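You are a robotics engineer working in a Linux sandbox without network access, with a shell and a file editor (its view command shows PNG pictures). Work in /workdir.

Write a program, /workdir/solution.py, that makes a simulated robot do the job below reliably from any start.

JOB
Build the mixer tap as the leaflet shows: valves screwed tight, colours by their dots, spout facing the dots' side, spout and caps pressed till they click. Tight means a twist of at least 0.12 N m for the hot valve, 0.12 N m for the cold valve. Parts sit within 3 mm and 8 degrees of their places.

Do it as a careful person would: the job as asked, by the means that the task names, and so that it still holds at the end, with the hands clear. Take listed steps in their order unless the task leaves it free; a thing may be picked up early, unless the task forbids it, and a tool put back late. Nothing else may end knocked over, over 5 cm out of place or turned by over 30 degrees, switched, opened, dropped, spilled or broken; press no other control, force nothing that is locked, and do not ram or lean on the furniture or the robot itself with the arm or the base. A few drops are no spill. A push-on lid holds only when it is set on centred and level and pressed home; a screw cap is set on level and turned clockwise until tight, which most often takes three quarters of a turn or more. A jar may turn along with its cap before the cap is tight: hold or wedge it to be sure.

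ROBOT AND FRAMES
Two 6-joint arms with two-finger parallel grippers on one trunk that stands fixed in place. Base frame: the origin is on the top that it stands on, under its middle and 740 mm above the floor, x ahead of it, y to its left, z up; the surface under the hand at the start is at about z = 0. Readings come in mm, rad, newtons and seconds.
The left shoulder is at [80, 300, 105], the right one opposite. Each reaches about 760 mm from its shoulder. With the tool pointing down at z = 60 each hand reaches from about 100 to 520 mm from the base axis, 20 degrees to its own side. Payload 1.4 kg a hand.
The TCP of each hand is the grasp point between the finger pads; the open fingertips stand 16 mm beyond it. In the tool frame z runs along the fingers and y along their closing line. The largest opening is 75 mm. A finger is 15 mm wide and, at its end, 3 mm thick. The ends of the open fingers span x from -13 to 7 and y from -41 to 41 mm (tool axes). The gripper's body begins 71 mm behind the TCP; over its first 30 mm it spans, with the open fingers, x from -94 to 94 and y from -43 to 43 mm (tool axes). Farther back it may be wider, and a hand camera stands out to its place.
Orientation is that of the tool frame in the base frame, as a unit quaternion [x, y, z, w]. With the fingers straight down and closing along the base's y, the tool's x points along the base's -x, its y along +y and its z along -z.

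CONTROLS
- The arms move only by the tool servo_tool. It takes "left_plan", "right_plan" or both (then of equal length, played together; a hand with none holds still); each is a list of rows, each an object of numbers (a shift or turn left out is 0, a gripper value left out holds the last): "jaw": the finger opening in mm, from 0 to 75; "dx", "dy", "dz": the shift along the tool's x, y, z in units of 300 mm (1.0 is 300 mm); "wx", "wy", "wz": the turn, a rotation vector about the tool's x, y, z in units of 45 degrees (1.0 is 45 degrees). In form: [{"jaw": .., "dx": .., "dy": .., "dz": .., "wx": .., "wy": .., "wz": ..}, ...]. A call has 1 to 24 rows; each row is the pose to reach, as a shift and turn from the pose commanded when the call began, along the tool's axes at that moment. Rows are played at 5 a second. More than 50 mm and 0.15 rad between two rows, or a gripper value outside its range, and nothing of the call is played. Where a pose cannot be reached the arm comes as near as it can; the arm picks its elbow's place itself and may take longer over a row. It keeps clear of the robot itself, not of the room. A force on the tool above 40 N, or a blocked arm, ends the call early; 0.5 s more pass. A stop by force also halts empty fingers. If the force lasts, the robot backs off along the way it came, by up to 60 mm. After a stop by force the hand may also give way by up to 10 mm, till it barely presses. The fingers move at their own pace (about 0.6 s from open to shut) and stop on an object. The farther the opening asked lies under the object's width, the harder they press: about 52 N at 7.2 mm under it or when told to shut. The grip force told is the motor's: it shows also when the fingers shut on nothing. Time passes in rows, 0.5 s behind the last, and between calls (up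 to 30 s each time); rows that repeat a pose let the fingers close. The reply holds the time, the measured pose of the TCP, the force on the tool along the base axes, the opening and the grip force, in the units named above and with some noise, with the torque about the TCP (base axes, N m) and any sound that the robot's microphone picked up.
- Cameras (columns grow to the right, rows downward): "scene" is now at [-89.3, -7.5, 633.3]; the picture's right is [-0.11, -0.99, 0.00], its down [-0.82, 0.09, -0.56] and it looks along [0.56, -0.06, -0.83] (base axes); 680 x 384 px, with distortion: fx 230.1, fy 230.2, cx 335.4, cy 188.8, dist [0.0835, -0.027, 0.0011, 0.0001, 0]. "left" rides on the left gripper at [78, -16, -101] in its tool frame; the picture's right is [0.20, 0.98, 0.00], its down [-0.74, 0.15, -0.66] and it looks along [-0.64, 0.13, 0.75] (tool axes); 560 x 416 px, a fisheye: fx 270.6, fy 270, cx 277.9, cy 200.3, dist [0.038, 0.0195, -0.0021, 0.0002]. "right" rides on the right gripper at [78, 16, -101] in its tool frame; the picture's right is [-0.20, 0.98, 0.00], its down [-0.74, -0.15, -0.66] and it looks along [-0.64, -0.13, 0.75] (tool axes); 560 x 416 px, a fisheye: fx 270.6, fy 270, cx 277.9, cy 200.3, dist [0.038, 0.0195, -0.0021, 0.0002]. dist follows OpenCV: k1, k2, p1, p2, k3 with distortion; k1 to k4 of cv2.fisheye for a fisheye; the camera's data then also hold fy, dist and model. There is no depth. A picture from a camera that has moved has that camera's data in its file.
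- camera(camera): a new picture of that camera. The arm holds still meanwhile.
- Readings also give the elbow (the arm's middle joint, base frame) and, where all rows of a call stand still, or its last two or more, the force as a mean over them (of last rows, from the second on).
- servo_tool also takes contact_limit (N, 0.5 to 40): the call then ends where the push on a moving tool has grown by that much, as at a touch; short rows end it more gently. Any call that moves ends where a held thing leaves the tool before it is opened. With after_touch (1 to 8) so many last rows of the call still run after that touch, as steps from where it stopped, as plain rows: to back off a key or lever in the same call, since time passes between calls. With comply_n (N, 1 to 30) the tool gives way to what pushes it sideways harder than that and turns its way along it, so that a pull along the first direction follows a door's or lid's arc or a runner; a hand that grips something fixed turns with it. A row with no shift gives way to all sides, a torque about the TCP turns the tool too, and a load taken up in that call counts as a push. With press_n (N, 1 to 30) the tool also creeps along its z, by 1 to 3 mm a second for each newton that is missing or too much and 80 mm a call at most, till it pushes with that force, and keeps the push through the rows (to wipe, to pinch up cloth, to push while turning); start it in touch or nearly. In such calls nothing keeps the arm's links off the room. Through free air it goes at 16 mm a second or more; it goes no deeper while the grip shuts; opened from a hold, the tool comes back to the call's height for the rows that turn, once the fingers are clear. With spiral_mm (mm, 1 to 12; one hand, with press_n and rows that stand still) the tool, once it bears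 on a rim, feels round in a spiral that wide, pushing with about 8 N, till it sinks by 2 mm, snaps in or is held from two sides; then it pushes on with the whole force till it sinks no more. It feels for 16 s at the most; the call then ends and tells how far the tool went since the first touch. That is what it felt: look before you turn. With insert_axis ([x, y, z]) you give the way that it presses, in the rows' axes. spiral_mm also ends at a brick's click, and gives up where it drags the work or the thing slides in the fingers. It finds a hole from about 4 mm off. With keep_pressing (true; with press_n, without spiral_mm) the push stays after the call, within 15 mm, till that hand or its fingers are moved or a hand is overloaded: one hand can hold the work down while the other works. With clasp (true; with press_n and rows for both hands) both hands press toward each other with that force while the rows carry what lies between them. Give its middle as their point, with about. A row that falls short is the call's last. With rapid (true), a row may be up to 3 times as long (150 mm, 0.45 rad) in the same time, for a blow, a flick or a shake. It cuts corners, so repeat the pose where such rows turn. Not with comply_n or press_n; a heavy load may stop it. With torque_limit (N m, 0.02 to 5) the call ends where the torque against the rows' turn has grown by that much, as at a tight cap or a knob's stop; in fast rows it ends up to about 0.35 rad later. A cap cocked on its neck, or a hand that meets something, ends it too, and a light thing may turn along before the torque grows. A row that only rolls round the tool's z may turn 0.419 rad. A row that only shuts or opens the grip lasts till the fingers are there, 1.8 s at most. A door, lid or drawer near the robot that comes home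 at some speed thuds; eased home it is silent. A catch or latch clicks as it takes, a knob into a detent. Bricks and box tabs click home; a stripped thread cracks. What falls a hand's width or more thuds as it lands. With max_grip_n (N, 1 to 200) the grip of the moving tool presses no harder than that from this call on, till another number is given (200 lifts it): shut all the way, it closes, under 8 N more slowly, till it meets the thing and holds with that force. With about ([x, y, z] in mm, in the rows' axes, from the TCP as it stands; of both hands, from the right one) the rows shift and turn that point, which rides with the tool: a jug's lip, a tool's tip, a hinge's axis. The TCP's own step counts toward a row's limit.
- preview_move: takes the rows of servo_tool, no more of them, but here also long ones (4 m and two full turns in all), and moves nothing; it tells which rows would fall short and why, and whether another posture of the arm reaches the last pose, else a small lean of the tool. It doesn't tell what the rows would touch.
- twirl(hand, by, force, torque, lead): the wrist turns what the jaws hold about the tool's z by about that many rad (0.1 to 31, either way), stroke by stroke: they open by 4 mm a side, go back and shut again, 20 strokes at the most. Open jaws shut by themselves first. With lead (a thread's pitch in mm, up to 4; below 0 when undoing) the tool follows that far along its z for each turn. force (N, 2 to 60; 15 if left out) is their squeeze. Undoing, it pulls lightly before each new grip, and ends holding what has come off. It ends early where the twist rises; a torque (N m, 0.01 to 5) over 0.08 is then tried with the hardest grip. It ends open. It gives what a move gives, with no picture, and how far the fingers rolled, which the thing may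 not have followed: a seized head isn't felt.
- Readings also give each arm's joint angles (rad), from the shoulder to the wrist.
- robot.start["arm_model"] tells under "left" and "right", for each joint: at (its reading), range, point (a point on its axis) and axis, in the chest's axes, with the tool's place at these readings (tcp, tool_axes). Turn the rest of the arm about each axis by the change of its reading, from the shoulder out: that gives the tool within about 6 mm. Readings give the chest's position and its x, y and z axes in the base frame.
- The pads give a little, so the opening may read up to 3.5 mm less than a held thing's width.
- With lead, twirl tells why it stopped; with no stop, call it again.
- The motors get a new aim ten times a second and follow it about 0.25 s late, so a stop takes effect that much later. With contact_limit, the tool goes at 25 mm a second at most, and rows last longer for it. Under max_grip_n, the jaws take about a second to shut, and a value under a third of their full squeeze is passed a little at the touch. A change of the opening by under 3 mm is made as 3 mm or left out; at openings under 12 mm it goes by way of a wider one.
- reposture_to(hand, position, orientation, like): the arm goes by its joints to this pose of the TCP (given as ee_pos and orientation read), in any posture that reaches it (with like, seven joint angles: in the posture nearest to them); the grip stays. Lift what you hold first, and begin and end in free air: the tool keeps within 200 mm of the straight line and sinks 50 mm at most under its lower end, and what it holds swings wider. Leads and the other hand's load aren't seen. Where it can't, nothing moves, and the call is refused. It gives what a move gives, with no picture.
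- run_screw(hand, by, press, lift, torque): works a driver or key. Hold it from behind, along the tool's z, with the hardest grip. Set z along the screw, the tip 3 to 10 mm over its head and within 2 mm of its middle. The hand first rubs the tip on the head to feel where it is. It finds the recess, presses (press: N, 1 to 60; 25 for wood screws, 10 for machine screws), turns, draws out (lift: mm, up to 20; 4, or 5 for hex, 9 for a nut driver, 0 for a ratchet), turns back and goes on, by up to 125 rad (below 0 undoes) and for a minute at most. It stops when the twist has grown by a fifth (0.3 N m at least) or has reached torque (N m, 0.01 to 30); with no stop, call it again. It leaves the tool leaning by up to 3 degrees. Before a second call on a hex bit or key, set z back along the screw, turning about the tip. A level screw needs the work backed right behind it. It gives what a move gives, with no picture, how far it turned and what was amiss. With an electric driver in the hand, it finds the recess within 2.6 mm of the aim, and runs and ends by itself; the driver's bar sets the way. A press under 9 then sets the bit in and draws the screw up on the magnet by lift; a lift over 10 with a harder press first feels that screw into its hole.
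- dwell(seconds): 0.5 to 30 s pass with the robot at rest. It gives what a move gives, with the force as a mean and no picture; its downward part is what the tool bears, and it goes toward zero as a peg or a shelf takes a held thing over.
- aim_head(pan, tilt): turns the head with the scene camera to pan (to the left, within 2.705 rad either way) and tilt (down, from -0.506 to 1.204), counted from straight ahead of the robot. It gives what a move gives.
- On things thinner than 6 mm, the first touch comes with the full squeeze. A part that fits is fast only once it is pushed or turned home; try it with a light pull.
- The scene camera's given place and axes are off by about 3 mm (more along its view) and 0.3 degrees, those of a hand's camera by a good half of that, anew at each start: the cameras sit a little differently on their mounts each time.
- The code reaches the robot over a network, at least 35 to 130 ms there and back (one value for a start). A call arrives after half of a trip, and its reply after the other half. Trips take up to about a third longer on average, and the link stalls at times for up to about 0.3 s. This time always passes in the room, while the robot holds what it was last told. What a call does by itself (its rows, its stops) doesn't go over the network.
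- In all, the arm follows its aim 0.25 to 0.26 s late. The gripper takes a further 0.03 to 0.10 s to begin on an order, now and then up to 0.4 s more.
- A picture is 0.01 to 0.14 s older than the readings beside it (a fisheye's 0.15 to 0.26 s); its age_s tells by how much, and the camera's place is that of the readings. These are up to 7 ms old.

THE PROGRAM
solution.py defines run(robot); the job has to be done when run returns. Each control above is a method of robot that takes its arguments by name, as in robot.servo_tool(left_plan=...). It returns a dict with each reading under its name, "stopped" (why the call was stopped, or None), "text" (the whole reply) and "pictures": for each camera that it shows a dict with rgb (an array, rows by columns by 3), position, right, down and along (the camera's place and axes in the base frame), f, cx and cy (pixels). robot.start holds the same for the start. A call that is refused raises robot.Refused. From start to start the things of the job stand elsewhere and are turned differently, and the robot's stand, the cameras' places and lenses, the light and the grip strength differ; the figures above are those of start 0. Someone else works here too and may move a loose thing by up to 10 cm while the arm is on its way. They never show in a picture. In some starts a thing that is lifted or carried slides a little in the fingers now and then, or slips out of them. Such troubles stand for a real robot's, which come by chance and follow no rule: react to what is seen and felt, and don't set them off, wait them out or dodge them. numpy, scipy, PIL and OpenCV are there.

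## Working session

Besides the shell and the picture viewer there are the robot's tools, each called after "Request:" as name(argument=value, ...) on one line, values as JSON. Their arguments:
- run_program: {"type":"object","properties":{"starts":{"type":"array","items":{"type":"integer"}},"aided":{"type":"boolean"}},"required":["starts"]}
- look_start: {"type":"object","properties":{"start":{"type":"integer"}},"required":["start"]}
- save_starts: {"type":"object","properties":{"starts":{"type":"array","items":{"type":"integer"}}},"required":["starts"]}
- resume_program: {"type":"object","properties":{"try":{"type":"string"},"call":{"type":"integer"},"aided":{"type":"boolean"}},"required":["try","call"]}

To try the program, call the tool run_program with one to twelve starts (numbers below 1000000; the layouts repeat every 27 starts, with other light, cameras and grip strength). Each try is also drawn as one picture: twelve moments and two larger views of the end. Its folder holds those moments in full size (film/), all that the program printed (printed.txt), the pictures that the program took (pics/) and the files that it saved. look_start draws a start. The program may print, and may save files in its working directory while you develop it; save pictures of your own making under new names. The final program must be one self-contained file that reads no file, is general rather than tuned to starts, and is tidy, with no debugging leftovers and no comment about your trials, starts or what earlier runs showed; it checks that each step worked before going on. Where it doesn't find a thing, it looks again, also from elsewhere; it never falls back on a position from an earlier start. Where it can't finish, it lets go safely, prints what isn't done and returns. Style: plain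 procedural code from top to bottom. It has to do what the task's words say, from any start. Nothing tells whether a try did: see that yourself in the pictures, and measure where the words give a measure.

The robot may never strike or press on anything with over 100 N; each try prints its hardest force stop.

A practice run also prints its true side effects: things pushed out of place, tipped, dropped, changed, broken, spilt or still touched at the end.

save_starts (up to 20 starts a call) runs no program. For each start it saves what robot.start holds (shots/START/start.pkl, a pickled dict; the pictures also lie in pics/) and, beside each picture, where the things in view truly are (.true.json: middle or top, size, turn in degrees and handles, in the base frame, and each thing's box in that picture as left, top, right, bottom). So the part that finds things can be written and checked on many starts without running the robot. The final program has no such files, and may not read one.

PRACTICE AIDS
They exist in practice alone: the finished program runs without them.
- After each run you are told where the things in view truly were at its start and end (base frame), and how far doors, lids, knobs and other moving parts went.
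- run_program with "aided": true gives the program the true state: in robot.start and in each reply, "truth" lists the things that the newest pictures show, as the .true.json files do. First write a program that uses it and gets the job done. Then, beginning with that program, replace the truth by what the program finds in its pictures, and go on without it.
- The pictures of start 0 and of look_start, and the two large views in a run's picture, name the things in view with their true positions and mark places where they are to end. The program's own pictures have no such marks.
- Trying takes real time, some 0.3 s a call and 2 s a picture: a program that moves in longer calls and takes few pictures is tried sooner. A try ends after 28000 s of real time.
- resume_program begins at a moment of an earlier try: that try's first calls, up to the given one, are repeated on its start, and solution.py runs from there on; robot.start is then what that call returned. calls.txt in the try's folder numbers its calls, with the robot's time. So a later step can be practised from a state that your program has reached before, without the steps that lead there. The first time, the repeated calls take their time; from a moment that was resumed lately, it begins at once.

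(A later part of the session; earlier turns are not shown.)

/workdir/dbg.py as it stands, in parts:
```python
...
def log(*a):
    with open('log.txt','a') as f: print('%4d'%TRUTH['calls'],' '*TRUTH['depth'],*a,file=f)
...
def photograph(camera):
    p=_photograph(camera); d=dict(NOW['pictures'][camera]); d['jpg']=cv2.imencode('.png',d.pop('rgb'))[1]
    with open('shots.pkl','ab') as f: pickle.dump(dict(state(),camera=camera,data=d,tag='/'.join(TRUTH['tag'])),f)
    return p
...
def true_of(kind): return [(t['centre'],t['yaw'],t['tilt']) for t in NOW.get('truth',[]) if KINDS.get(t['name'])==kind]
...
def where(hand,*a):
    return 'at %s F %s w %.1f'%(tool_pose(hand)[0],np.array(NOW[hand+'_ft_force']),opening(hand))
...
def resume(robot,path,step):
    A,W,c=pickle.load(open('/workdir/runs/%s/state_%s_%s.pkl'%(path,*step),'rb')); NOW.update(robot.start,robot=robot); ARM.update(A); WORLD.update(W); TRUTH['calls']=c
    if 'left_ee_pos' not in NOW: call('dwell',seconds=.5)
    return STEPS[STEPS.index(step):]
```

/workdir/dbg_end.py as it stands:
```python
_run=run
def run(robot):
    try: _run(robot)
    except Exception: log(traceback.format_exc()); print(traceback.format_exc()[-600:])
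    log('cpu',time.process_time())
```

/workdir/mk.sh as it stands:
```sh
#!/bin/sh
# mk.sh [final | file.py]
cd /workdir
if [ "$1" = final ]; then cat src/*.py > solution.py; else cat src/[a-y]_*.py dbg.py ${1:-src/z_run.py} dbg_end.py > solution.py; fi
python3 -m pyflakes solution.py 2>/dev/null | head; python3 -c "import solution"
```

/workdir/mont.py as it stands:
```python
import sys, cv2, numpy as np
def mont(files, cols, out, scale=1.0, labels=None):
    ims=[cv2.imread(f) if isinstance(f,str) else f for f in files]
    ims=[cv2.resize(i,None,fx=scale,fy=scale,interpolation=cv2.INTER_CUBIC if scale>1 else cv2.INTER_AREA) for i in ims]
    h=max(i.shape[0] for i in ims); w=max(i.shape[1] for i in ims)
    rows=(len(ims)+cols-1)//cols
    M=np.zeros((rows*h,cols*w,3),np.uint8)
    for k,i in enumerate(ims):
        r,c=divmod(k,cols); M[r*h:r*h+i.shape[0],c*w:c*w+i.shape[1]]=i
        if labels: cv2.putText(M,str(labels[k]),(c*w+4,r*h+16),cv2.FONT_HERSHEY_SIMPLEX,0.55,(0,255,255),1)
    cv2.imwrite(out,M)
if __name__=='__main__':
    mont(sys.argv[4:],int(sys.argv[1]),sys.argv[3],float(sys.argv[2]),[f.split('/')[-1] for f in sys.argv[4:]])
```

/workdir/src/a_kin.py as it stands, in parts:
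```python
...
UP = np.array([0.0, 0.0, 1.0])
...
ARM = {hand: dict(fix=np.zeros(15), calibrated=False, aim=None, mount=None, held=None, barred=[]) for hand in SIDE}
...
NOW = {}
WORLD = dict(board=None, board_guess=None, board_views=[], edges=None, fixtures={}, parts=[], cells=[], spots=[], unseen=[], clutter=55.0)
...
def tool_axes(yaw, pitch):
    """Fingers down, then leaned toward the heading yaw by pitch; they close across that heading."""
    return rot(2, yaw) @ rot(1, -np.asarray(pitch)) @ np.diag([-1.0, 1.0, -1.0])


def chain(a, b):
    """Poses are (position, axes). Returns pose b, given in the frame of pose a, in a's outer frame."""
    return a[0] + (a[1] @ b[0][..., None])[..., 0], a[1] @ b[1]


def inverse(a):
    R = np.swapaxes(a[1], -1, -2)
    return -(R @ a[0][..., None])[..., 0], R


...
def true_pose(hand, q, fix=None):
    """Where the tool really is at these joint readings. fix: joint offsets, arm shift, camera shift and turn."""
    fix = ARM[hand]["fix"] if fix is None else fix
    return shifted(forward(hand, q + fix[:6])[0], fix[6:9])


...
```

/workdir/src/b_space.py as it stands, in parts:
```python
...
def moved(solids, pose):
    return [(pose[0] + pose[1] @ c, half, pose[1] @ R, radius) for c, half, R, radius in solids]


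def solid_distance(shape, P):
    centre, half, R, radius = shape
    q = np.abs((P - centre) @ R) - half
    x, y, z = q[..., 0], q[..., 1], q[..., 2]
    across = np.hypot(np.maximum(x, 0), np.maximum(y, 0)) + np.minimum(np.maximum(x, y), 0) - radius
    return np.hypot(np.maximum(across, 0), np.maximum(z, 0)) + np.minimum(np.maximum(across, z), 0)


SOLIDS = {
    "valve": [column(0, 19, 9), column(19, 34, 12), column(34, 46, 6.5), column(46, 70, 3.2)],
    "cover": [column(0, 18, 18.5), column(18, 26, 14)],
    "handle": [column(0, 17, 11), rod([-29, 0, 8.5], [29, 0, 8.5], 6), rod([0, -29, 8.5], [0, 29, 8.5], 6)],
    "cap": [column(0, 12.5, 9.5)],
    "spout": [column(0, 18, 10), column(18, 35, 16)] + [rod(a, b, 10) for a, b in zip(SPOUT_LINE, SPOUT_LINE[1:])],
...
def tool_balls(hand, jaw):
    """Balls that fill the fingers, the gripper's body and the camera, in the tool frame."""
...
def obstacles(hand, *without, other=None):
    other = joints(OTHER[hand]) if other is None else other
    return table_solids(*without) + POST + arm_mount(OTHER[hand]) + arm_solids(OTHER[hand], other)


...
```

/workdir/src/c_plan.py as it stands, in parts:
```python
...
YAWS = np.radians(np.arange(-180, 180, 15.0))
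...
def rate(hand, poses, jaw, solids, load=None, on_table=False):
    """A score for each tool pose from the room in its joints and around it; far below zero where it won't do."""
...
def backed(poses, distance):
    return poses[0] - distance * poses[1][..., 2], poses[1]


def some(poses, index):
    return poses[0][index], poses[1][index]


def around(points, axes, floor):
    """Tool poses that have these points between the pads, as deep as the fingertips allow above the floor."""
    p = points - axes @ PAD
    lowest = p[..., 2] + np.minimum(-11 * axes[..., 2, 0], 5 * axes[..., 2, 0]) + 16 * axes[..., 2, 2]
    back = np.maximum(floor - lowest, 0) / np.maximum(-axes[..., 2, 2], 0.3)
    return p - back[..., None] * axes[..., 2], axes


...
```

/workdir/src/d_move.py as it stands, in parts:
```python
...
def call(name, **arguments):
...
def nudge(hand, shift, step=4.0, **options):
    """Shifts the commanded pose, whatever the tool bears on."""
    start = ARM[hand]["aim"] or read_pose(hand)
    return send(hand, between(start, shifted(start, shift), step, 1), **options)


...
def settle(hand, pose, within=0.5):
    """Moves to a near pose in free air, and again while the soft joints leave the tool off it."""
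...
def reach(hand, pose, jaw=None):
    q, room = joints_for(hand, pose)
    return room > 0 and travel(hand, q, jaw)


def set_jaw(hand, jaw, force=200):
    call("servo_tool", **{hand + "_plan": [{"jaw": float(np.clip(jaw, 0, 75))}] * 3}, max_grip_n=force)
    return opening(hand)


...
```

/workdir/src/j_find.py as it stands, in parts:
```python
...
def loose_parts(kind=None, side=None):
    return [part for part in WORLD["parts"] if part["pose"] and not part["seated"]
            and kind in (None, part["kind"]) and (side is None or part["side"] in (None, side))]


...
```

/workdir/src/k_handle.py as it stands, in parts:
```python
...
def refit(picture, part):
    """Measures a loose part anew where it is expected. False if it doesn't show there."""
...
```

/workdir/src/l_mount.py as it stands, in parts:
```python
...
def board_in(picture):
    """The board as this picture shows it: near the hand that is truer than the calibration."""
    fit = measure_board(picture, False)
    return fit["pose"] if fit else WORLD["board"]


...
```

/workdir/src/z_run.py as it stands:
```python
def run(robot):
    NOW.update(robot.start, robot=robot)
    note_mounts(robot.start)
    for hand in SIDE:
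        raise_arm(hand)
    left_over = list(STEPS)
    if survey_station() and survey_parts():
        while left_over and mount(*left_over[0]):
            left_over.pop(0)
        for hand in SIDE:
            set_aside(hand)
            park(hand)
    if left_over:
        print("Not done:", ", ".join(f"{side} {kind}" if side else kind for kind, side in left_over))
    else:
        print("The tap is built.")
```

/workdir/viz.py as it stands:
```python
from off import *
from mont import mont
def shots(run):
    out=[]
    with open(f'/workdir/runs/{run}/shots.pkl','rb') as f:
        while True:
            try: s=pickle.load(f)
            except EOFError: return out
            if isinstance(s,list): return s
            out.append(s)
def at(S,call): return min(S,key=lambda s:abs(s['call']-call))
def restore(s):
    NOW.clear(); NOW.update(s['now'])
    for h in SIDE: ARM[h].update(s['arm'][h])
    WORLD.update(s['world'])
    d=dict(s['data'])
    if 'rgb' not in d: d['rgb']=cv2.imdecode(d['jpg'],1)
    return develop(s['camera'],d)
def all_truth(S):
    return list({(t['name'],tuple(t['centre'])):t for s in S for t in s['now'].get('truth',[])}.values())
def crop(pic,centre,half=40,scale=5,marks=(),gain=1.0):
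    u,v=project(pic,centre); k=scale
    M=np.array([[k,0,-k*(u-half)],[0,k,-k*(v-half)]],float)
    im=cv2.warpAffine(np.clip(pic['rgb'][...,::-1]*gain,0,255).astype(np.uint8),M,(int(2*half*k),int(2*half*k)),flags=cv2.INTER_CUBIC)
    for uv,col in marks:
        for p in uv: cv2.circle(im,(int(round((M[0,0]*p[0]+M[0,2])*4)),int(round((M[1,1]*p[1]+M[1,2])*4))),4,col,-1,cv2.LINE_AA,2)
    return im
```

Request:
run_program(starts=[16,5,8,4,6,15], aided=true)

```text
start 16: the program ran to its end; ended at 431 s after 159 calls; force stops 0; side effects: none; picture: runs/031_start16/film.png
truly, at the start (base frame, mm): valve cover middle [304.0, 135.0, 13.0], turned 114.0 degrees; cross handle middle [195.0, -82.0, 9.0], turned 60.0 degrees; valve cover middle [452.0, -170.0, 13.0], turned -93.0 degrees; cross handle middle [537.0, -182.0, 9.0], turned 174.0 degrees; hot valve middle [234.0, -4.0, 11.0], turned 163.0 degrees; index cap middle [730.0, -6.0, 6.0], turned 115.0 degrees; cold valve middle [177.0, 44.0, 11.0], turned 161.0 degrees; index cap middle [89.0, -43.0, 6.0], turned 135.0 degrees; spout middle [640.0, 107.0, 88.0], turned 0.0 degrees; tap leaflet middle [487.0, 354.0, 133.0], turned 1.0 degrees
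truly, at the end (base frame, mm): valve cover middle [304.0, 135.0, 13.0], turned 114.0 degrees; cross handle middle [195.0, -82.0, 9.0], turned 60.0 degrees; valve cover middle [452.0, -170.0, 13.0], turned -93.0 degrees; cross handle middle [537.0, -182.0, 9.0], turned 174.0 degrees; hot valve middle [234.0, -4.0, 11.0], turned 163.0 degrees; index cap middle [635.0, -100.0, 6.0], turned 111.0 degrees; cold valve middle [176.0, 44.0, 11.0], turned 159.0 degrees; index cap middle [89.0, -43.0, 6.0], turned 135.0 degrees; spout middle [640.0, 107.0, 88.0], turned 0.0 degrees

start 5: the program ran to its end; ended at 464 s after 164 calls; force stops 0; side effects: none; picture: runs/031_start5/film.png
truly, at the start (base frame, mm): valve cover middle [341.0, 299.0, 13.0], turned 10.0 degrees; cross handle middle [475.0, 79.0, 9.0], turned 20.0 degrees; valve cover middle [224.0, 160.0, 13.0], turned 119.0 degrees; cross handle middle [133.0, 69.0, 9.0], turned 62.0 degrees; hot valve middle [596.0, 191.0, 11.0], turned -158.0 degrees; index cap middle [115.0, -181.0, 6.0], turned -25.0 degrees; cold valve middle [683.0, 266.0, 11.0], turned 22.0 degrees; index cap middle [707.0, 403.0, 6.0], turned 100.0 degrees; spout middle [295.0, -69.0, 88.0], turned -135.0 degrees; tap leaflet middle [605.0, -81.0, 133.0], turned -127.0 degrees
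truly, at the end (base frame, mm): valve cover middle [341.0, 299.0, 13.0], turned 10.0 degrees; cross handle middle [475.0, 79.0, 9.0], turned 20.0 degrees; valve cover middle [224.0, 160.0, 13.0], turned 119.0 degrees; cross handle middle [133.0, 69.0, 9.0], turned 62.0 degrees; hot valve middle [598.0, 191.0, 11.0], turned -159.0 degrees; index cap middle [115.0, -181.0, 6.0], turned -25.0 degrees; cold valve middle [683.0, 266.0, 11.0], turned 22.0 degrees; index cap middle [707.0, 403.0, 6.0], turned 100.0 degrees; spout middle [295.0, -69.0, 88.0], turned -135.0 degrees; tap leaflet middle [605.0, -81.0, 133.0], turned -127.0 degrees

start 8: the program ran to its end; ended at 226 s after 81 calls; force stops 0; side effects: none; picture: runs/031_start8/film.png
truly, at the start (base frame, mm): valve cover middle [191.0, -62.0, 13.0], turned 42.0 degrees; cross handle middle [114.0, -18.0, 9.0], turned -150.0 degrees; valve cover middle [745.0, -275.0, 13.0], turned 113.0 degrees; cross handle middle [336.0, -363.0, 9.0], turned -33.0 degrees; hot valve middle [354.0, -89.0, 11.0], turned 66.0 degrees; index cap middle [534.0, -511.0, 6.0], turned 28.0 degrees; cold valve middle [297.0, -28.0, 42.0], turned 100.0 degrees; index cap middle [139.0, -81.0, 6.0], turned 37.0 degrees; spout middle [599.0, -306.0, 88.0], turned -45.0 degrees; tap leaflet middle [593.0, -11.0, 133.0], turned -45.0 degrees
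truly, at the end (base frame, mm): valve cover middle [191.0, -62.0, 13.0], turned 42.0 degrees; cross handle middle [114.0, -18.0, 9.0], turned -150.0 degrees; valve cover middle [745.0, -275.0, 13.0], turned 113.0 degrees; cross handle middle [336.0, -363.0, 9.0], turned -33.0 degrees; hot valve middle [354.0, -89.0, 11.0], turned 66.0 degrees; index cap middle [534.0, -511.0, 6.0], turned 28.0 degrees; cold valve middle [297.0, -28.0, 42.0], turned 100.0 degrees; index cap middle [139.0, -81.0, 6.0], turned 37.0 degrees; spout middle [599.0, -306.0, 88.0], turned -45.0 degrees

start 4: the program ran to its end; ended at 324 s after 111 calls; force stops 0; side effects: none; picture: runs/031_start4/film.png
truly, at the start (base frame, mm): valve cover middle [361.0, 182.0, 13.0], turned 154.0 degrees; cross handle middle [356.0, -150.0, 9.0], turned -159.0 degrees; valve cover middle [275.0, 101.0, 13.0], turned -24.0 degrees; cross handle middle [246.0, -141.0, 9.0], turned 80.0 degrees; hot valve middle [456.0, -136.0, 11.0], turned 100.0 degrees; index cap middle [57.0, 65.0, 6.0], turned 126.0 degrees; cold valve middle [613.0, -135.0, 11.0], turned 7.0 degrees; index cap middle [530.0, 2.0, 6.0], turned 30.0 degrees; spout middle [160.0, -107.0, 88.0], turned 180.0 degrees; tap leaflet middle [420.0, -340.0, 133.0], turned -174.0 degrees
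truly, at the end (base frame, mm): valve cover middle [361.0, 182.0, 13.0], turned 154.0 degrees; cross handle middle [356.0, -150.0, 9.0], turned -159.0 degrees; valve cover middle [275.0, 101.0, 13.0], turned -24.0 degrees; cross handle middle [246.0, -141.0, 9.0], turned 80.0 degrees; hot valve middle [456.0, -136.0, 11.0], turned 100.0 degrees; index cap middle [57.0, 65.0, 6.0], turned 126.0 degrees; cold valve middle [566.0, -170.0, 12.0], turned -155.0 degrees; index cap middle [530.0, 2.0, 6.0], turned 30.0 degrees; spout middle [160.0, -107.0, 88.0], turned 180.0 degrees; tap leaflet middle [420.0, -340.0, 133.0], turned -174.0 degrees

start 6: the program ran to its end; ended at 405 s after 149 calls; force stops 0; side effects: none; picture: runs/031_start6/film.png
truly, at the start (base frame, mm): valve cover middle [462.0, 328.0, 13.0], turned 50.0 degrees; cross handle middle [324.0, 293.0, 9.0], turned -82.0 degrees; valve cover middle [177.0, -111.0, 13.0], turned -169.0 degrees; cross handle middle [226.0, 253.0, 9.0], turned 128.0 degrees; hot valve middle [550.0, 157.0, 11.0], turned -77.0 degrees; index cap middle [182.0, 71.0, 6.0], turned 111.0 degrees; cold valve middle [726.0, 131.0, 11.0], turned -134.0 degrees; index cap middle [447.0, 420.0, 6.0], turned -136.0 degrees; spout middle [295.0, -69.0, 88.0], turned -135.0 degrees; tap leaflet middle [567.0, -113.0, 133.0], turned -135.0 degrees
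truly, at the end (base frame, mm): valve cover middle [462.0, 328.0, 13.0], turned 50.0 degrees; cross handle middle [324.0, 293.0, 9.0], turned -82.0 degrees; valve cover middle [177.0, -111.0, 13.0], turned -169.0 degrees; cross handle middle [226.0, 253.0, 9.0], turned 128.0 degrees; hot valve middle [550.0, 157.0, 11.0], turned -77.0 degrees; index cap middle [182.0, 71.0, 6.0], turned 111.0 degrees; cold valve middle [683.0, 163.0, 12.0], turned -30.0 degrees; spout middle [295.0, -69.0, 88.0], turned -135.0 degrees; tap leaflet middle [567.0, -113.0, 133.0], turned -135.0 degrees

start 15: the program ran to its end; ended at 418 s after 154 calls; force stops 0; side effects: none; picture: runs/031_start15/film.png
truly, at the start (base frame, mm): valve cover middle [249.0, 156.0, 13.0], turned 21.0 degrees; cross handle middle [580.0, 496.0, 9.0], turned -52.0 degrees; valve cover middle [379.0, -23.0, 13.0], turned 162.0 degrees; cross handle middle [167.0, 187.0, 9.0], turned -108.0 degrees; hot valve middle [522.0, 127.0, 11.0], turned 98.0 degrees; index cap middle [82.0, -47.0, 6.0], turned -76.0 degrees; cold valve middle [610.0, 202.0, 11.0], turned 36.0 degrees; index cap middle [455.0, 376.0, 6.0], turned 42.0 degrees; spout middle [260.0, -104.0, 88.0], turned -135.0 degrees; tap leaflet middle [525.0, -131.0, 133.0], turned -130.0 degrees
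truly, at the end (base frame, mm): valve cover middle [249.0, 156.0, 13.0], turned 21.0 degrees; valve cover middle [379.0, -23.0, 13.0], turned 162.0 degrees; cross handle middle [167.0, 187.0, 9.0], turned -108.0 degrees; hot valve middle [522.0, 127.0, 11.0], turned 98.0 degrees; index cap middle [82.0, -47.0, 6.0], turned -76.0 degrees; cold valve middle [607.0, 191.0, 11.0], turned -60.0 degrees; spout middle [260.0, -104.0, 88.0], turned -135.0 degrees; tap leaflet middle [525.0, -131.0, 133.0], turned -130.0 degrees
```

```bash
cd /workdir && python3 summ.py 031 | cut -c1-150; for i in 16 5 8 4 6 15; do echo == $i; grep -A170 "mount valve hot" runs/031_start$i/log.txt | grep -v -e look_at -e inspect -e refit -e "drag ->" -e before | sed 's/plan_for.*->/plan/' | grep -v -e "plan.*w[135][0-9] j" -e "plan.*drag" | sed -e 's/ F \[/ F[/' -e 's/lower.*->/lower/' | cut -c1-150 | head -24; done
```

```text
031_start4 o7 inspect!71 calls 111 cpu 72 | 71:va-ho R~ R R R L L R R refit!76 drag!76 o inspect!78 R held@86 p4 p4 p4 p4 drag!92 o inspect!95 R p4 p4
031_start5 o inspect!60 o7 inspect!76 o6 inspect!94 o inspect!99 calls 164 cpu 108 | 99:va-ho L L L L L p4 p4 p4 drag!113 o2 inspect!117 L p4 p4 p4 dr
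031_start6 o inspect!63 o5 inspect!80 o inspect!85 o inspect!90 calls 149 cpu 55 | 90:va-ho L~ L L L L L L L held@98 p4 p4 p4 drag!103 o inspect!105 L
031_start8 o6 inspect!69 o inspect!71 o5 inspect!81 calls 81 cpu 41 | 81:va-ho R R R R R R NOPLAN R
031_start15 o10 inspect!92 calls 154 cpu 70 | 92:va-ho L L L L L L L held@99 p4 p4 drag!103 o inspect!105 L held@112 p4 p4 p4 drag!117 o inspect!120 L
031_start16 o inspect!62 o inspect!67 o inspect!70 o inspect!73 calls 159 cpu 72 | 73:va-ho R L R R L L p4 p4 p4 drag!89 o inspect!91 L held@100 p4 p4
== 16
  73  mount valve hot
  73  plan [hot valve [266.2 -15.7  15.6] t98, plan left w24 j42 s-1.5 tool [231.3  -4.8  16.6] lean 46] 
  84   lower True at [181.6  40.2  40.3] F[ 1.4 -0.6  5.8] w 13.6
  85   PRESS 4 at [181.8  40.5  40.2] F[ 1.7 -1.2  5.2] w 13.6 []
  86   PRESS 4 at [162.9  29.   38.8] F[-0.8  1.6  0.4] w 13.6 []
  87   PRESS 4 at [142.7  16.8  28.9] F[0.3 1.4 0.1] w 13.6 []
  91  after [([234.0, -4.0, 11.0], 163.0, 98), ([176.0, 44.0, 11.0], 160.0, 98)]
 100   lower False at [181.3  41.7  38.5] F[-0.3  0.   9.9] w 14.3
 101   PRESS 4 at [180.6  45.   38.3] F[-0.9  1.2  6.9] w 13.0 []
 102   PRESS 4 at [166.5  36.   39.2] F[-1.2  4.   0.9] w 13.0 []
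 103   PRESS 4 at [152.4  17.9  32.5] F[ 0.4 -2.   0.3] w 13.0 []
 104   PRESS 4 at [138.2   3.8  19. ] F[1.2 3.  2.4] w 12.7 []
 108  after [([234.0, -4.0, 11.0], 163.0, 98), ([176.0, 44.0, 11.0], 159.0, 98)]
 117   lower False at [725.7 -14.9  29.9] F[-5.2 -2.   0.4] w 0.0
 118   PRESS 4 at [731.1 -12.3  21.9] F[-4.7 -1.2  2.3] w 0.0 []
 119   PRESS 4 at [722.3 -17.8  19.5] F[7.1 2.2 4.4] w 0.0 []
 120   PRESS 4 at [704.3 -27.6   7.2] F[8.8 3.9 2.2] w 0.0 []
 125  after [([731.0, -5.0, 6.0], 116.0, 0), ([89.0, -43.0, 6.0], 135.0, 0)]
 132   lower False at [726.4 -11.7  23.8] F[4.5 1.4 0.3] w 0.0
 133   PRESS 4 at [729.7  -9.3  21.5] F[2.8 0.6 4.3] w 0.0 []
 134   PRESS 4 at [719.  -16.6  19.8] F[5.4 3.  4.2] w 0.0 []
 135   PRESS 4 at [704.1 -25.5  17.8] F[6.  2.1 5.4] w 0.0 []
 136   PRESS 4 at [688.9 -36.8  16.1] F[6.4 2.8 7.9] w 0.0 []
 137   PRESS 4 at [668.7 -48.   12.2] F[6.5 3.2 6.8] w 0.0 []
== 5
  99  mount valve hot
 108   lower True at [603.3 191.8  38.8] F[ 5.7 -2.   2.9] w 13.3
 109   PRESS 4 at [603.  192.2  37.6] F[ 3.  -1.3  7.7] w 13.3 []
 110   PRESS 4 at [591.2 178.   33.4] F[ 6.1 -1.1  1.3] w 13.3 []
 111   PRESS 4 at [573.6 164.9  17.6] F[ 5.7 -1.9  1.8] w 13.3 []
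 117  after [([597.0, 191.0, 11.0], -157.0, 98), ([683.0, 266.0, 11.0], 22.0, 98)]
 124   lower True at [601.6 189.3  39.5] F[-8.4  2.3 -0.8] w 12.5
 125   PRESS 4 at [601.7 189.9  37.7] F[-0.9  0.2  7.1] w 12.7 []
 126   PRESS 4 at [591.6 176.9  33.6] F[ 2.5 -1.4  0.4] w 12.5 []
 127   PRESS 4 at [578.2 166.2  16.5] F[3.1 0.3 4.8] w 12.7 []
 132  after [([597.0, 190.0, 11.0], -158.0, 98), ([683.0, 266.0, 11.0], 22.0, 98)]
 139   lower True at [603.4 191.1  39.6] F[ 0.7 -0.5 -0.5] w 13.3
 140   PRESS 4 at [603.3 191.5  37.8] F[ 4.1 -0.9  7.2] w 13.3 []
 141   PRESS 4 at [592.2 178.4  34.1] F[ 7.7 -1.9  1.5] w 13.3 []
 142   PRESS 4 at [577.3 165.8  16.7] F[ 3.3 -0.5  7. ] w 13.5 []
 147  after [([598.0, 191.0, 11.0], -158.0, 98), ([683.0, 266.0, 11.0], 22.0, 98)]
 157   lower True at [601.3 190.8  38.1] F[ 3.2 -1.5  4.3] w 13.1
 158   PRESS 4 at [601.3 191.   37.5] F[ 3.9 -1.5  6.5] w 13.1 []
 159   PRESS 4 at [591.1 178.2  33.6] F[ 0.2 -0.2  2.3] w 13.1 []
 160   PRESS 4 at [574.3 165.1  16.2] F[ 4.2 -1.7  3.1] w 13.1 []
 164  after [([598.0, 191.0, 11.0], -159.0, 98), ([683.0, 266.0, 11.0], 22.0, 98)]
 164  plan [None, None] 
 164  plan [None, None] 
 164  cpu 108.482275314
== 8
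  81  mount valve hot
  81  plan [cold valve [298.5 -28.7   5.6] t0, plan right w24 j42 s-0.9 tool [293.  -25.6  44.3] lean 15] 
  81  plan [hot valve [390.2 -99.   14.4] t97, plan right w24 j42 s-1.6 tool [355.3 -87.4  17.4] lean 40] 
  81  plan [None, None] 
  81  cpu 41.229730146
== 4
  71  mount valve hot
  71  plan [hot valve [ 463.5 -166.6   14.7] t97, plan right w24 j42 s-2.6 tool [ 458.  -136.9   18.3] lean 0 spot [173.2  81.9  15.9]] 
  78  after [([456.0, -136.0, 11.0], 100.0, 98), ([613.0, -135.0, 11.0], 7.0, 98)]
  86   lower False at [ 601.5 -136.7   36.7] F[4.3 1.5 3.8] w 13.2
  87   PRESS 4 at [ 601.5 -136.9   36.1] F[3.4 1.4 5.7] w 13.2 []
  88   PRESS 4 at [ 594.1 -140.5   36.5] F[7.1 4.1 3.1] w 13.2 []
  89   PRESS 4 at [ 584.3 -150.2   36.1] F[5.  1.3 5.4] w 13.2 []
  90   PRESS 4 at [ 550.6 -166.2   21.4] F[3.1 0.9 0.1] w 13.2 []
  95  after [([456.0, -136.0, 11.0], 100.0, 98), ([587.0, -154.0, 11.0], -118.0, 97)]
 103   lower True at [ 577.7 -148.1   36.3] F[4.9 2.  3.2] w 13.5
 104   PRESS 4 at [ 578.5 -147.    34.9] F[-6.2 -2.2  1.2] w 13.5 []
 105   PRESS 4 at [ 570.6 -154.5   35.8] F[4.  1.5 6.9] w 13.5 []
 106   PRESS 4 at [ 540.7 -171.4   29. ] F[5.2 1.3 0.6] w 13.2 []
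 111  after [([456.0, -136.0, 11.0], 100.0, 98), ([566.0, -170.0, 12.0], -155.0, 92)]
 111  plan [cold valve [ 545.3 -140.1   15.6] t97, plan right w24 j42 s-2.9 tool [ 556.7 -155.3   17.7] lean 37 spot [287.5 157.4  15.9]] 
 111  cpu 72.316213189
== 6
  90  mount valve hot
  90  plan [hot valve [544.8 189.1  15.6] t98, plan left w24 j42 s-2.5 tool [549.4 168.3  18.7] lean 22 spot [371.6 404.3  15.9]] 
  98   lower False at [721.9 126.6  39.9] F[ 3.1 -1.2  1.9] w 12.5
  99   PRESS 4 at [727.3 124.3  38.8] F[ 3.1 -0.8  3.9] w 12.5 []
 100   PRESS 4 at [717.3 135.4  37.2] F[ 5.6 -3.1  4.3] w 12.2 []
 101   PRESS 4 at [700.4 147.1  16.2] F[ 6.  -2.8  3.3] w 12.2 []
 105  after [([550.0, 157.0, 11.0], -77.0, 98), ([726.0, 130.0, 11.0], -136.0, 98)]
 112   lower False at [726.7 131.8  41.1] F[-4.6  1.   0.1] w 12.5
 113   PRESS 4 at [733.5 128.6  39.2] F[-0.5 -0.4  3.8] w 12.5 []
 114   PRESS 4 at [725.3 137.2  37.6] F[ 5.3 -1.1  3.8] w 12.2 []
 115   PRESS 4 at [708.9 155.5  25.8] F[3.  0.  5.2] w 12.9 []
 119  after [([550.0, 157.0, 11.0], -77.0, 98), ([717.0, 142.0, 11.0], 149.0, 97)]
 127   lower False at [716.2 144.8  40.7] F[1.1 0.8 1.2] w 12.5
 128   PRESS 4 at [723.4 143.9  39.7] F[ 1.5 -0.6  4.3] w 12.2 []
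 129   PRESS 4 at [713.4 151.8  38.1] F[ 3.5 -2.5  5.5] w 12.2 []
 130   PRESS 4 at [695.2 167.2  26. ] F[ 3.9 -1.8  4.2] w 12.9 []
 134  after [([550.0, 157.0, 11.0], -77.0, 98), ([700.0, 152.0, 11.0], -19.0, 97)]
 142   lower False at [701.2 154.8  40.9] F[ 5.7 -1.9  2.4] w 12.9
 143   PRESS 4 at [707.6 153.4  39.4] F[-5.8  0.9  1.9] w 12.9 []
 144   PRESS 4 at [698.8 160.6  38.8] F[ 4.  -2.6  4.9] w 12.5 []
 145   PRESS 4 at [679.2 177.5  29.4] F[ 4.1 -2.1  3.9] w 13.3 []
 149  after [([550.0, 157.0, 11.0], -77.0, 98), ([683.0, 163.0, 12.0], -30.0, 92)]
 149  cpu 55.896550056
== 15
  92  mount valve hot
  92  plan [hot valve [527.9  91.7  15.3] t98, plan left w24 j42 s-1.4 tool [523.4 128.4  16.6] lean 46] 
  99   lower False at [608.2 193.8  40.8] F[ 3.8 -1.7  3.9] w 12.8
 100   PRESS 4 at [608.2 193.8  40.4] F[ 4.8 -1.4  5.8] w 12.8 []
 101   PRESS 4 at [625.  171.8  26.5] F[-4.9  2.3  1.1] w 12.8 []
 105  after [([522.0, 127.0, 11.0], 98.0, 98), ([615.0, 196.0, 11.0], -56.0, 98)]
 112   lower False at [608.2 190.8  37.1] F[ 3.8 -1.4  3.2] w 12.8
 113   PRESS 4 at [609.  190.9  35.9] F[ 1.6 -0.4  6.8] w 12.8 []
 114   PRESS 4 at [619.1 172.6  28.5] F[-5.2  2.2 -0.4] w 12.5 []
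 115   PRESS 4 at [623.6 159.2  12.9] F[-11.3   4.9   8.2] w 12.2 []
 120  after [([522.0, 127.0, 11.0], 98.0, 98), ([614.0, 196.0, 11.0], -57.0, 97)]
 130   lower False at [605.5 190.6  35.6] F[ 2.3 -0.8  4.7] w 13.1
 131   PRESS 4 at [607.1 190.2  35.1] F[-1.2 -0.5  5.1] w 13.1 []
 132   PRESS 4 at [615.5 173.6  22.3] F[-3.4  1.9 -0.6] w 13.1 []
 137  after [([522.0, 127.0, 11.0], 98.0, 98), ([608.0, 198.0, 11.0], -59.0, 97)]
 147   lower False at [601.5 192.4  39.1] F[-3.9  1.8 -0.3] w 12.5
 148   PRESS 4 at [603.  192.3  37.3] F[ 1.  -0.5  7.3] w 12.8 []
 149   PRESS 4 at [615.1 173.3  30. ] F[-5.3  1.5 -0.9] w 12.5 []
 150   PRESS 4 at [619.7 160.8  13.9] F[-10.1   3.8  11. ] w 12.8 []
 154  after [([522.0, 127.0, 11.0], 98.0, 98), ([607.0, 191.0, 11.0], -60.0, 97)]
 154  cpu 70.98962505
```

```bash
cd /workdir; cat > t3.py <<'E'
from viz import *
S=shots('028_start5'); s=at(S,193); p=restore(s); h='left'
part=[x for x in loose_parts('valve','cold')][0]; print(part['pose'][0], refit(p,part), part['pose'][0], np.degrees(np.arctan2(*part['pose'][1][1::-1,2])))
tool=true_pose(h,p['q']); print(tool[0],tool[1], WORLD['fixtures']['block'][0], chain(WORLD['board'],(np.array([-250.,90,0]),np.eye(3)))[0])
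blk=moved(SOLIDS['block'],WORLD['fixtures']['block'])[0]
for d in (0,10,23,35,45):
    B=tool_balls(h,57); P=tool[0]+d*tool[1][:,2]+B[:,:3]@tool[1].T; g=solid_distance(blk,P)-B[:,3]; k=np.argsort(g)[:2]
    print(d,g[k],B[k].tolist(),'low',(P[:,2]-B[:,3]).min())
E
python3 t3.py; sed -n 193,200p runs/028_start5/calls.txt
```

```text
[658.45 255.09  14.86] True [657.27 257.05  13.65] 21.192731552566134
[650.64 278.82  52.02] [[-0.73  0.4   0.56]
 [ 0.31  0.92 -0.24]
 [-0.61 -0.   -0.79]] [604.99 263.83  -1.05] [605.06 263.53   0.  ]
0 [11.87 14.47] [[3.5, 30.0, 14.5, 1.5], [3.5, -30.0, 14.5, 1.5]] low 36.82254697986187
10 [3.97 6.76] [[3.5, 30.0, 14.5, 1.5], [-0.833333333333333, 30.0, 14.5, 1.5]] low 28.917373731250063
23 [0.52 1.64] [[3.0, 30.5, 9.0, 2.0], [3.5, 30.0, 14.5, 1.5]] low 18.64064850805472
35 [1.33 1.75] [[1.5, 32.0, -6.0, 3.5], [2.5, 31.0, 2.0, 2.5]] low 9.154440609720549
45 [1.59 2.5 ] [[0.0, 33.5, -15.0, 5.0], [1.5, 32.0, -6.0, 3.5]] low 1.2492673611087461
193 465.2 s camera
194 467.3 s servo_tool
195 468.6 s servo_tool
196 469.8 s servo_tool
197 470.9 s servo_tool
198 472.1 s servo_tool
199 473.6 s servo_tool
200 479.3 s servo_tool
```

```bash
cd /workdir && cat > e2.py <<'E'
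def run(robot):
    resume(robot,'028_start9',('cap','hot')); TRUTH['calls']=445
    hand='left'; call('dwell',seconds=.5); ARM[hand]['aim']=None
    part=loose_parts('cap','hot')[0]; part['seated']=True; part['pose']=chain(WORLD['board'],(np.array([-75,0,105.5]),np.eye(3)))
    solids=obstacles(hand,part)
    yaws=np.repeat(YAWS,4); leans=np.tile(np.radians([0,10,20,30]),24)
    tools=around(np.tile(part['pose'][0]+6*UP,(96,1)),tool_axes(yaws,leans),105.5+4.5)
    sc=rate(hand,tools,36,solids)+rate(hand,backed(tools,30),36,solids)-2*leans; k=sc.argmax(); tool=some(tools,k); log(sc.max(),np.degrees(leans[k]))
    reach(hand,backed(tool,30),36); b=board_in(photograph(hand)); tool=chain(chain(b,inverse(WORLD['board'])),tool); log(true_of('cap'))
    settle(hand,backed(tool,10)); settle(hand,tool); set_jaw(hand,0)
    for k in range(7):
        nudge(hand,3*UP); photograph(hand); log('pull',where(hand),true_of('cap'))
    for k in range(7): nudge(hand,-3*UP)
    photograph(hand); log('back',where(hand),true_of('cap'))
    for k in range(11):
        NOW['heard']=''; nudge(hand,-4*UP); photograph(hand); log('push',where(hand),true_of('cap'))
        if 'snap' in NOW['heard'] or NOW['stopped']: break
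    for k in range(18):
        nudge(hand,4*UP); photograph(hand); log('pull',where(hand),true_of('cap'))
E
./mk.sh e2.py
```

```text
(no output)
```

Request:
resume_program(try="028_start9", call=445, aided=true)

```text
start 9: the program ran to its end; ended at 906 s after 72 calls; force stops 1, the hardest at 46 N; side effects: mixer hot cap is still touched; picture: runs/032_start9/film.png
truly, at the start (base frame, mm): valve cover middle [353.0, 36.0, 13.0], turned 120.0 degrees; cross handle middle [447.0, 155.0, 9.0], turned 111.0 degrees; valve cover middle [101.0, -59.0, 13.0], turned 171.0 degrees; cross handle middle [-66.0, -81.0, 9.0], turned 57.0 degrees; hot valve middle [502.0, 233.0, 42.0], turned -135.0 degrees; index cap middle [79.0, 2.0, 6.0], turned 50.0 degrees; cold valve middle [630.0, 248.0, 11.0], turned 102.0 degrees; index cap middle [457.0, 413.0, 6.0], turned -154.0 degrees; spout middle [224.0, -69.0, 88.0], turned -135.0 degrees; tap leaflet middle [571.0, -44.0, 133.0], turned -139.0 degrees
truly, at the end (base frame, mm): valve cover middle [342.0, 201.0, 75.0], turned -120.0 degrees; cross handle middle [237.0, 96.0, 97.0], turned 45.0 degrees; valve cover middle [237.0, 95.0, 75.0], turned 82.0 degrees; cross handle middle [343.0, 201.0, 97.0], turned 41.0 degrees; hot valve middle [343.0, 202.0, 77.0], turned -142.0 degrees; index cap middle [344.0, 201.0, 176.0], turned 127.0 degrees; cold valve middle [237.0, 95.0, 77.0], turned -136.0 degrees; index cap middle [457.0, 413.0, 6.0], turned -154.0 degrees; spout middle [224.0, -69.0, 88.0], turned -135.0 degrees; tap leaflet middle [571.0, -44.0, 133.0], turned -139.0 degrees
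```

```bash
cd /workdir; ls; wc -l src/*.py; grep -nE "pull|push|SOUND|snap" runs/032_start9/log.txt | head -80
```

```text
T22.pkl
c1.py
c2.py
cam.py
dbg.py
dbg_end.py
dev.py
dev2.py
dev3.py
e1.py
e10.py
e11.py
e2.py
e3.py
e4.py
e5.py
e6.py
e7.py
e8.py
e9.py
fit12.pkl
fit22.pkl
fit25.pkl
fit8.pkl
kin.py
last.py
lib0.py
mk.sh
mkr.sh
mont.py
off.py
p1.py
p2.py
p3.py
p4.py
p5.py
p6.py
pics
plan0.py
q1.py
q2.py
q3.py
q4.py
q5.py
q6.py
r.py
runs
shots
solution.py
src
start0
sub.py
summ.py
t1.py
t10.py
t11.py
t12.py
t13.py
t2.py
t3.py
t4.py
t5.py
t6.py
t7.py
t8.py
t9.py
v
vdev.py
vis.py
viz.py
  166 src/a_kin.py
  217 src/b_space.py
  217 src/c_plan.py
  128 src/d_move.py
  147 src/e_picture.py
  115 src/f_search.py
  175 src/g_outline.py
   52 src/h_survey.py
  113 src/i_calibrate.py
  212 src/j_find.py
  162 src/k_handle.py
  190 src/l_mount.py
   16 src/z_run.py
 1910 total
5: 457  pull at [341.6 202.8 127.5] F [-1.9  0.   0.1] w 17.7 [([343.0, 201.0, 114.0], 126.0, 2), ([457.0, 413.0, 6.0], -154.0, 0)]
6: 459  pull at [342.1 202.6 130.5] F [-2.7  0.  -1. ] w 17.7 [([343.0, 201.0, 117.0], 126.0, 2), ([457.0, 413.0, 6.0], -154.0, 0)]
7: 461  pull at [342.6 203.  133.5] F [-1.2  0.9 -1.2] w 17.7 [([344.0, 201.0, 120.0], 126.0, 1), ([457.0, 413.0, 6.0], -154.0, 0)]
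8: 463  pull at [342.3 203.  135.8] F [-0.2  0.8 -1.3] w 17.7 [([343.0, 201.0, 123.0], 126.0, 2), ([457.0, 413.0, 6.0], -154.0, 0)]
9: 465  pull at [342.7 202.6 139.5] F [-1.3 -0.3 -1.8] w 17.7 [([344.0, 201.0, 127.0], 126.0, 1), ([457.0, 413.0, 6.0], -154.0, 0)]
10: 467  pull at [342.8 203.4 142.6] F [-2.5  0.7 -1.2] w 17.7 [([344.0, 201.0, 130.0], 126.0, 1), ([457.0, 413.0, 6.0], -154.0, 0)]
11: 469  pull at [342.9 203.6 145.8] F [-2.2  0.1 -0.4] w 17.7 [([344.0, 201.0, 133.0], 126.0, 1), ([457.0, 413.0, 6.0], -154.0, 0)]
13: 479  push at [342.  202.8 125.6] F [ 1.  -1.1 16.2] w 17.7 [([343.0, 201.0, 114.0], 126.0, 1), ([457.0, 413.0, 6.0], -154.0, 0)]
14: 480  SOUND heard: snap
15: 481  push at [341.5 202.8 123.8] F [-0.2  0.8 21.6] w 17.7 [([343.0, 201.0, 113.0], 126.0, 1), ([457.0, 413.0, 6.0], -154.0, 0)]
16: 483  pull at [341.7 202.8 124.7] F [-3.   0.8 12.1] w 17.7 [([343.0, 201.0, 113.0], 126.0, 0), ([457.0, 413.0, 6.0], -154.0, 0)]
17: 485  pull at [341.8 203.  125.4] F [-3.   1.   1.5] w 17.7 [([343.0, 201.0, 113.0], 126.0, 0), ([457.0, 413.0, 6.0], -154.0, 0)]
18: 487  pull at [342.1 202.7 126.1] F [-3.8  1.6 -9.5] w 17.7 [([343.0, 201.0, 113.0], 126.0, 1), ([457.0, 413.0, 6.0], -154.0, 0)]
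19: 489  pull at [342.3 202.7 126.9] F [ -5.    2.7 -18.9] w 17.7 [([343.0, 201.0, 113.0], 126.0, 1), ([457.0, 413.0, 6.0], -154.0, 0)]
20: 490  SOUND heard: pop
21: 491  pull at [342.9 202.5 135. ] F [ 0.8 -0.8  0.5] w 17.7 [([344.0, 201.0, 122.0], 127.0, 1), ([457.0, 413.0, 6.0], -154.0, 0)]
22: 493  pull at [342.7 202.6 139.8] F [-1.2  0.2 -1.3] w 17.7 [([344.0, 201.0, 127.0], 127.0, 1), ([457.0, 413.0, 6.0], -154.0, 0)]
23: 495  pull at [342.2 202.3 144.2] F [-1.1  1.5 -0.9] w 17.7 [([344.0, 201.0, 131.0], 127.0, 1), ([457.0, 413.0, 6.0], -154.0, 0)]
24: 497  pull at [342.8 202.  148.1] F [-0.1  0.8  0.2] w 17.7 [([344.0, 201.0, 135.0], 127.0, 1), ([457.0, 413.0, 6.0], -154.0, 0)]
25: 499  pull at [342.1 202.7 151.9] F [-0.3  1.4 -1.5] w 17.7 [([344.0, 201.0, 139.0], 127.0, 1), ([457.0, 413.0, 6.0], -154.0, 0)]
26: 501  pull at [342.2 203.3 156.4] F [-2.4  0.2 -0.7] w 17.7 [([344.0, 201.0, 143.0], 127.0, 1), ([457.0, 413.0, 6.0], -154.0, 0)]
27: 503  pull at [341.8 203.1 160.9] F [-2.1  0.9 -0.8] w 17.7 [([343.0, 201.0, 148.0], 127.0, 1), ([457.0, 413.0, 6.0], -154.0, 0)]
28: 505  pull at [342.1 202.7 164.4] F [-3.1  0.5 -2.3] w 17.7 [([344.0, 201.0, 152.0], 127.0, 1), ([457.0, 413.0, 6.0], -154.0, 0)]
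29: 507  pull at [342.8 202.6 169.2] F [-1.9  0.2 -2.5] w 17.7 [([344.0, 201.0, 157.0], 127.0, 1), ([457.0, 413.0, 6.0], -154.0, 0)]
30: 509  pull at [342.8 202.6 172.6] F [ 0.2 -0.4  1. ] w 17.7 [([344.0, 201.0, 160.0], 127.0, 1), ([457.0, 413.0, 6.0], -154.0, 0)]
31: 511  pull at [342.  202.7 176.8] F [1.  0.  0.6] w 17.7 [([344.0, 201.0, 164.0], 127.0, 1), ([457.0, 413.0, 6.0], -154.0, 0)]
32: 513  pull at [342.4 203.1 180.4] F [-2.1  0.2 -2.6] w 17.7 [([344.0, 201.0, 168.0], 127.0, 1), ([457.0, 413.0, 6.0], -154.0, 0)]
33: 515  pull at [342.7 203.1 183.8] F [-3.4  0.7 -1.3] w 17.7 [([344.0, 201.0, 171.0], 127.0, 1), ([457.0, 413.0, 6.0], -154.0, 0)]
34: 517  pull at [342.5 203.3 188.1] F [-2.4  1.2 -1.1] w 17.7 [([344.0, 201.0, 176.0], 127.0, 1), ([457.0, 413.0, 6.0], -154.0, 0)]
```

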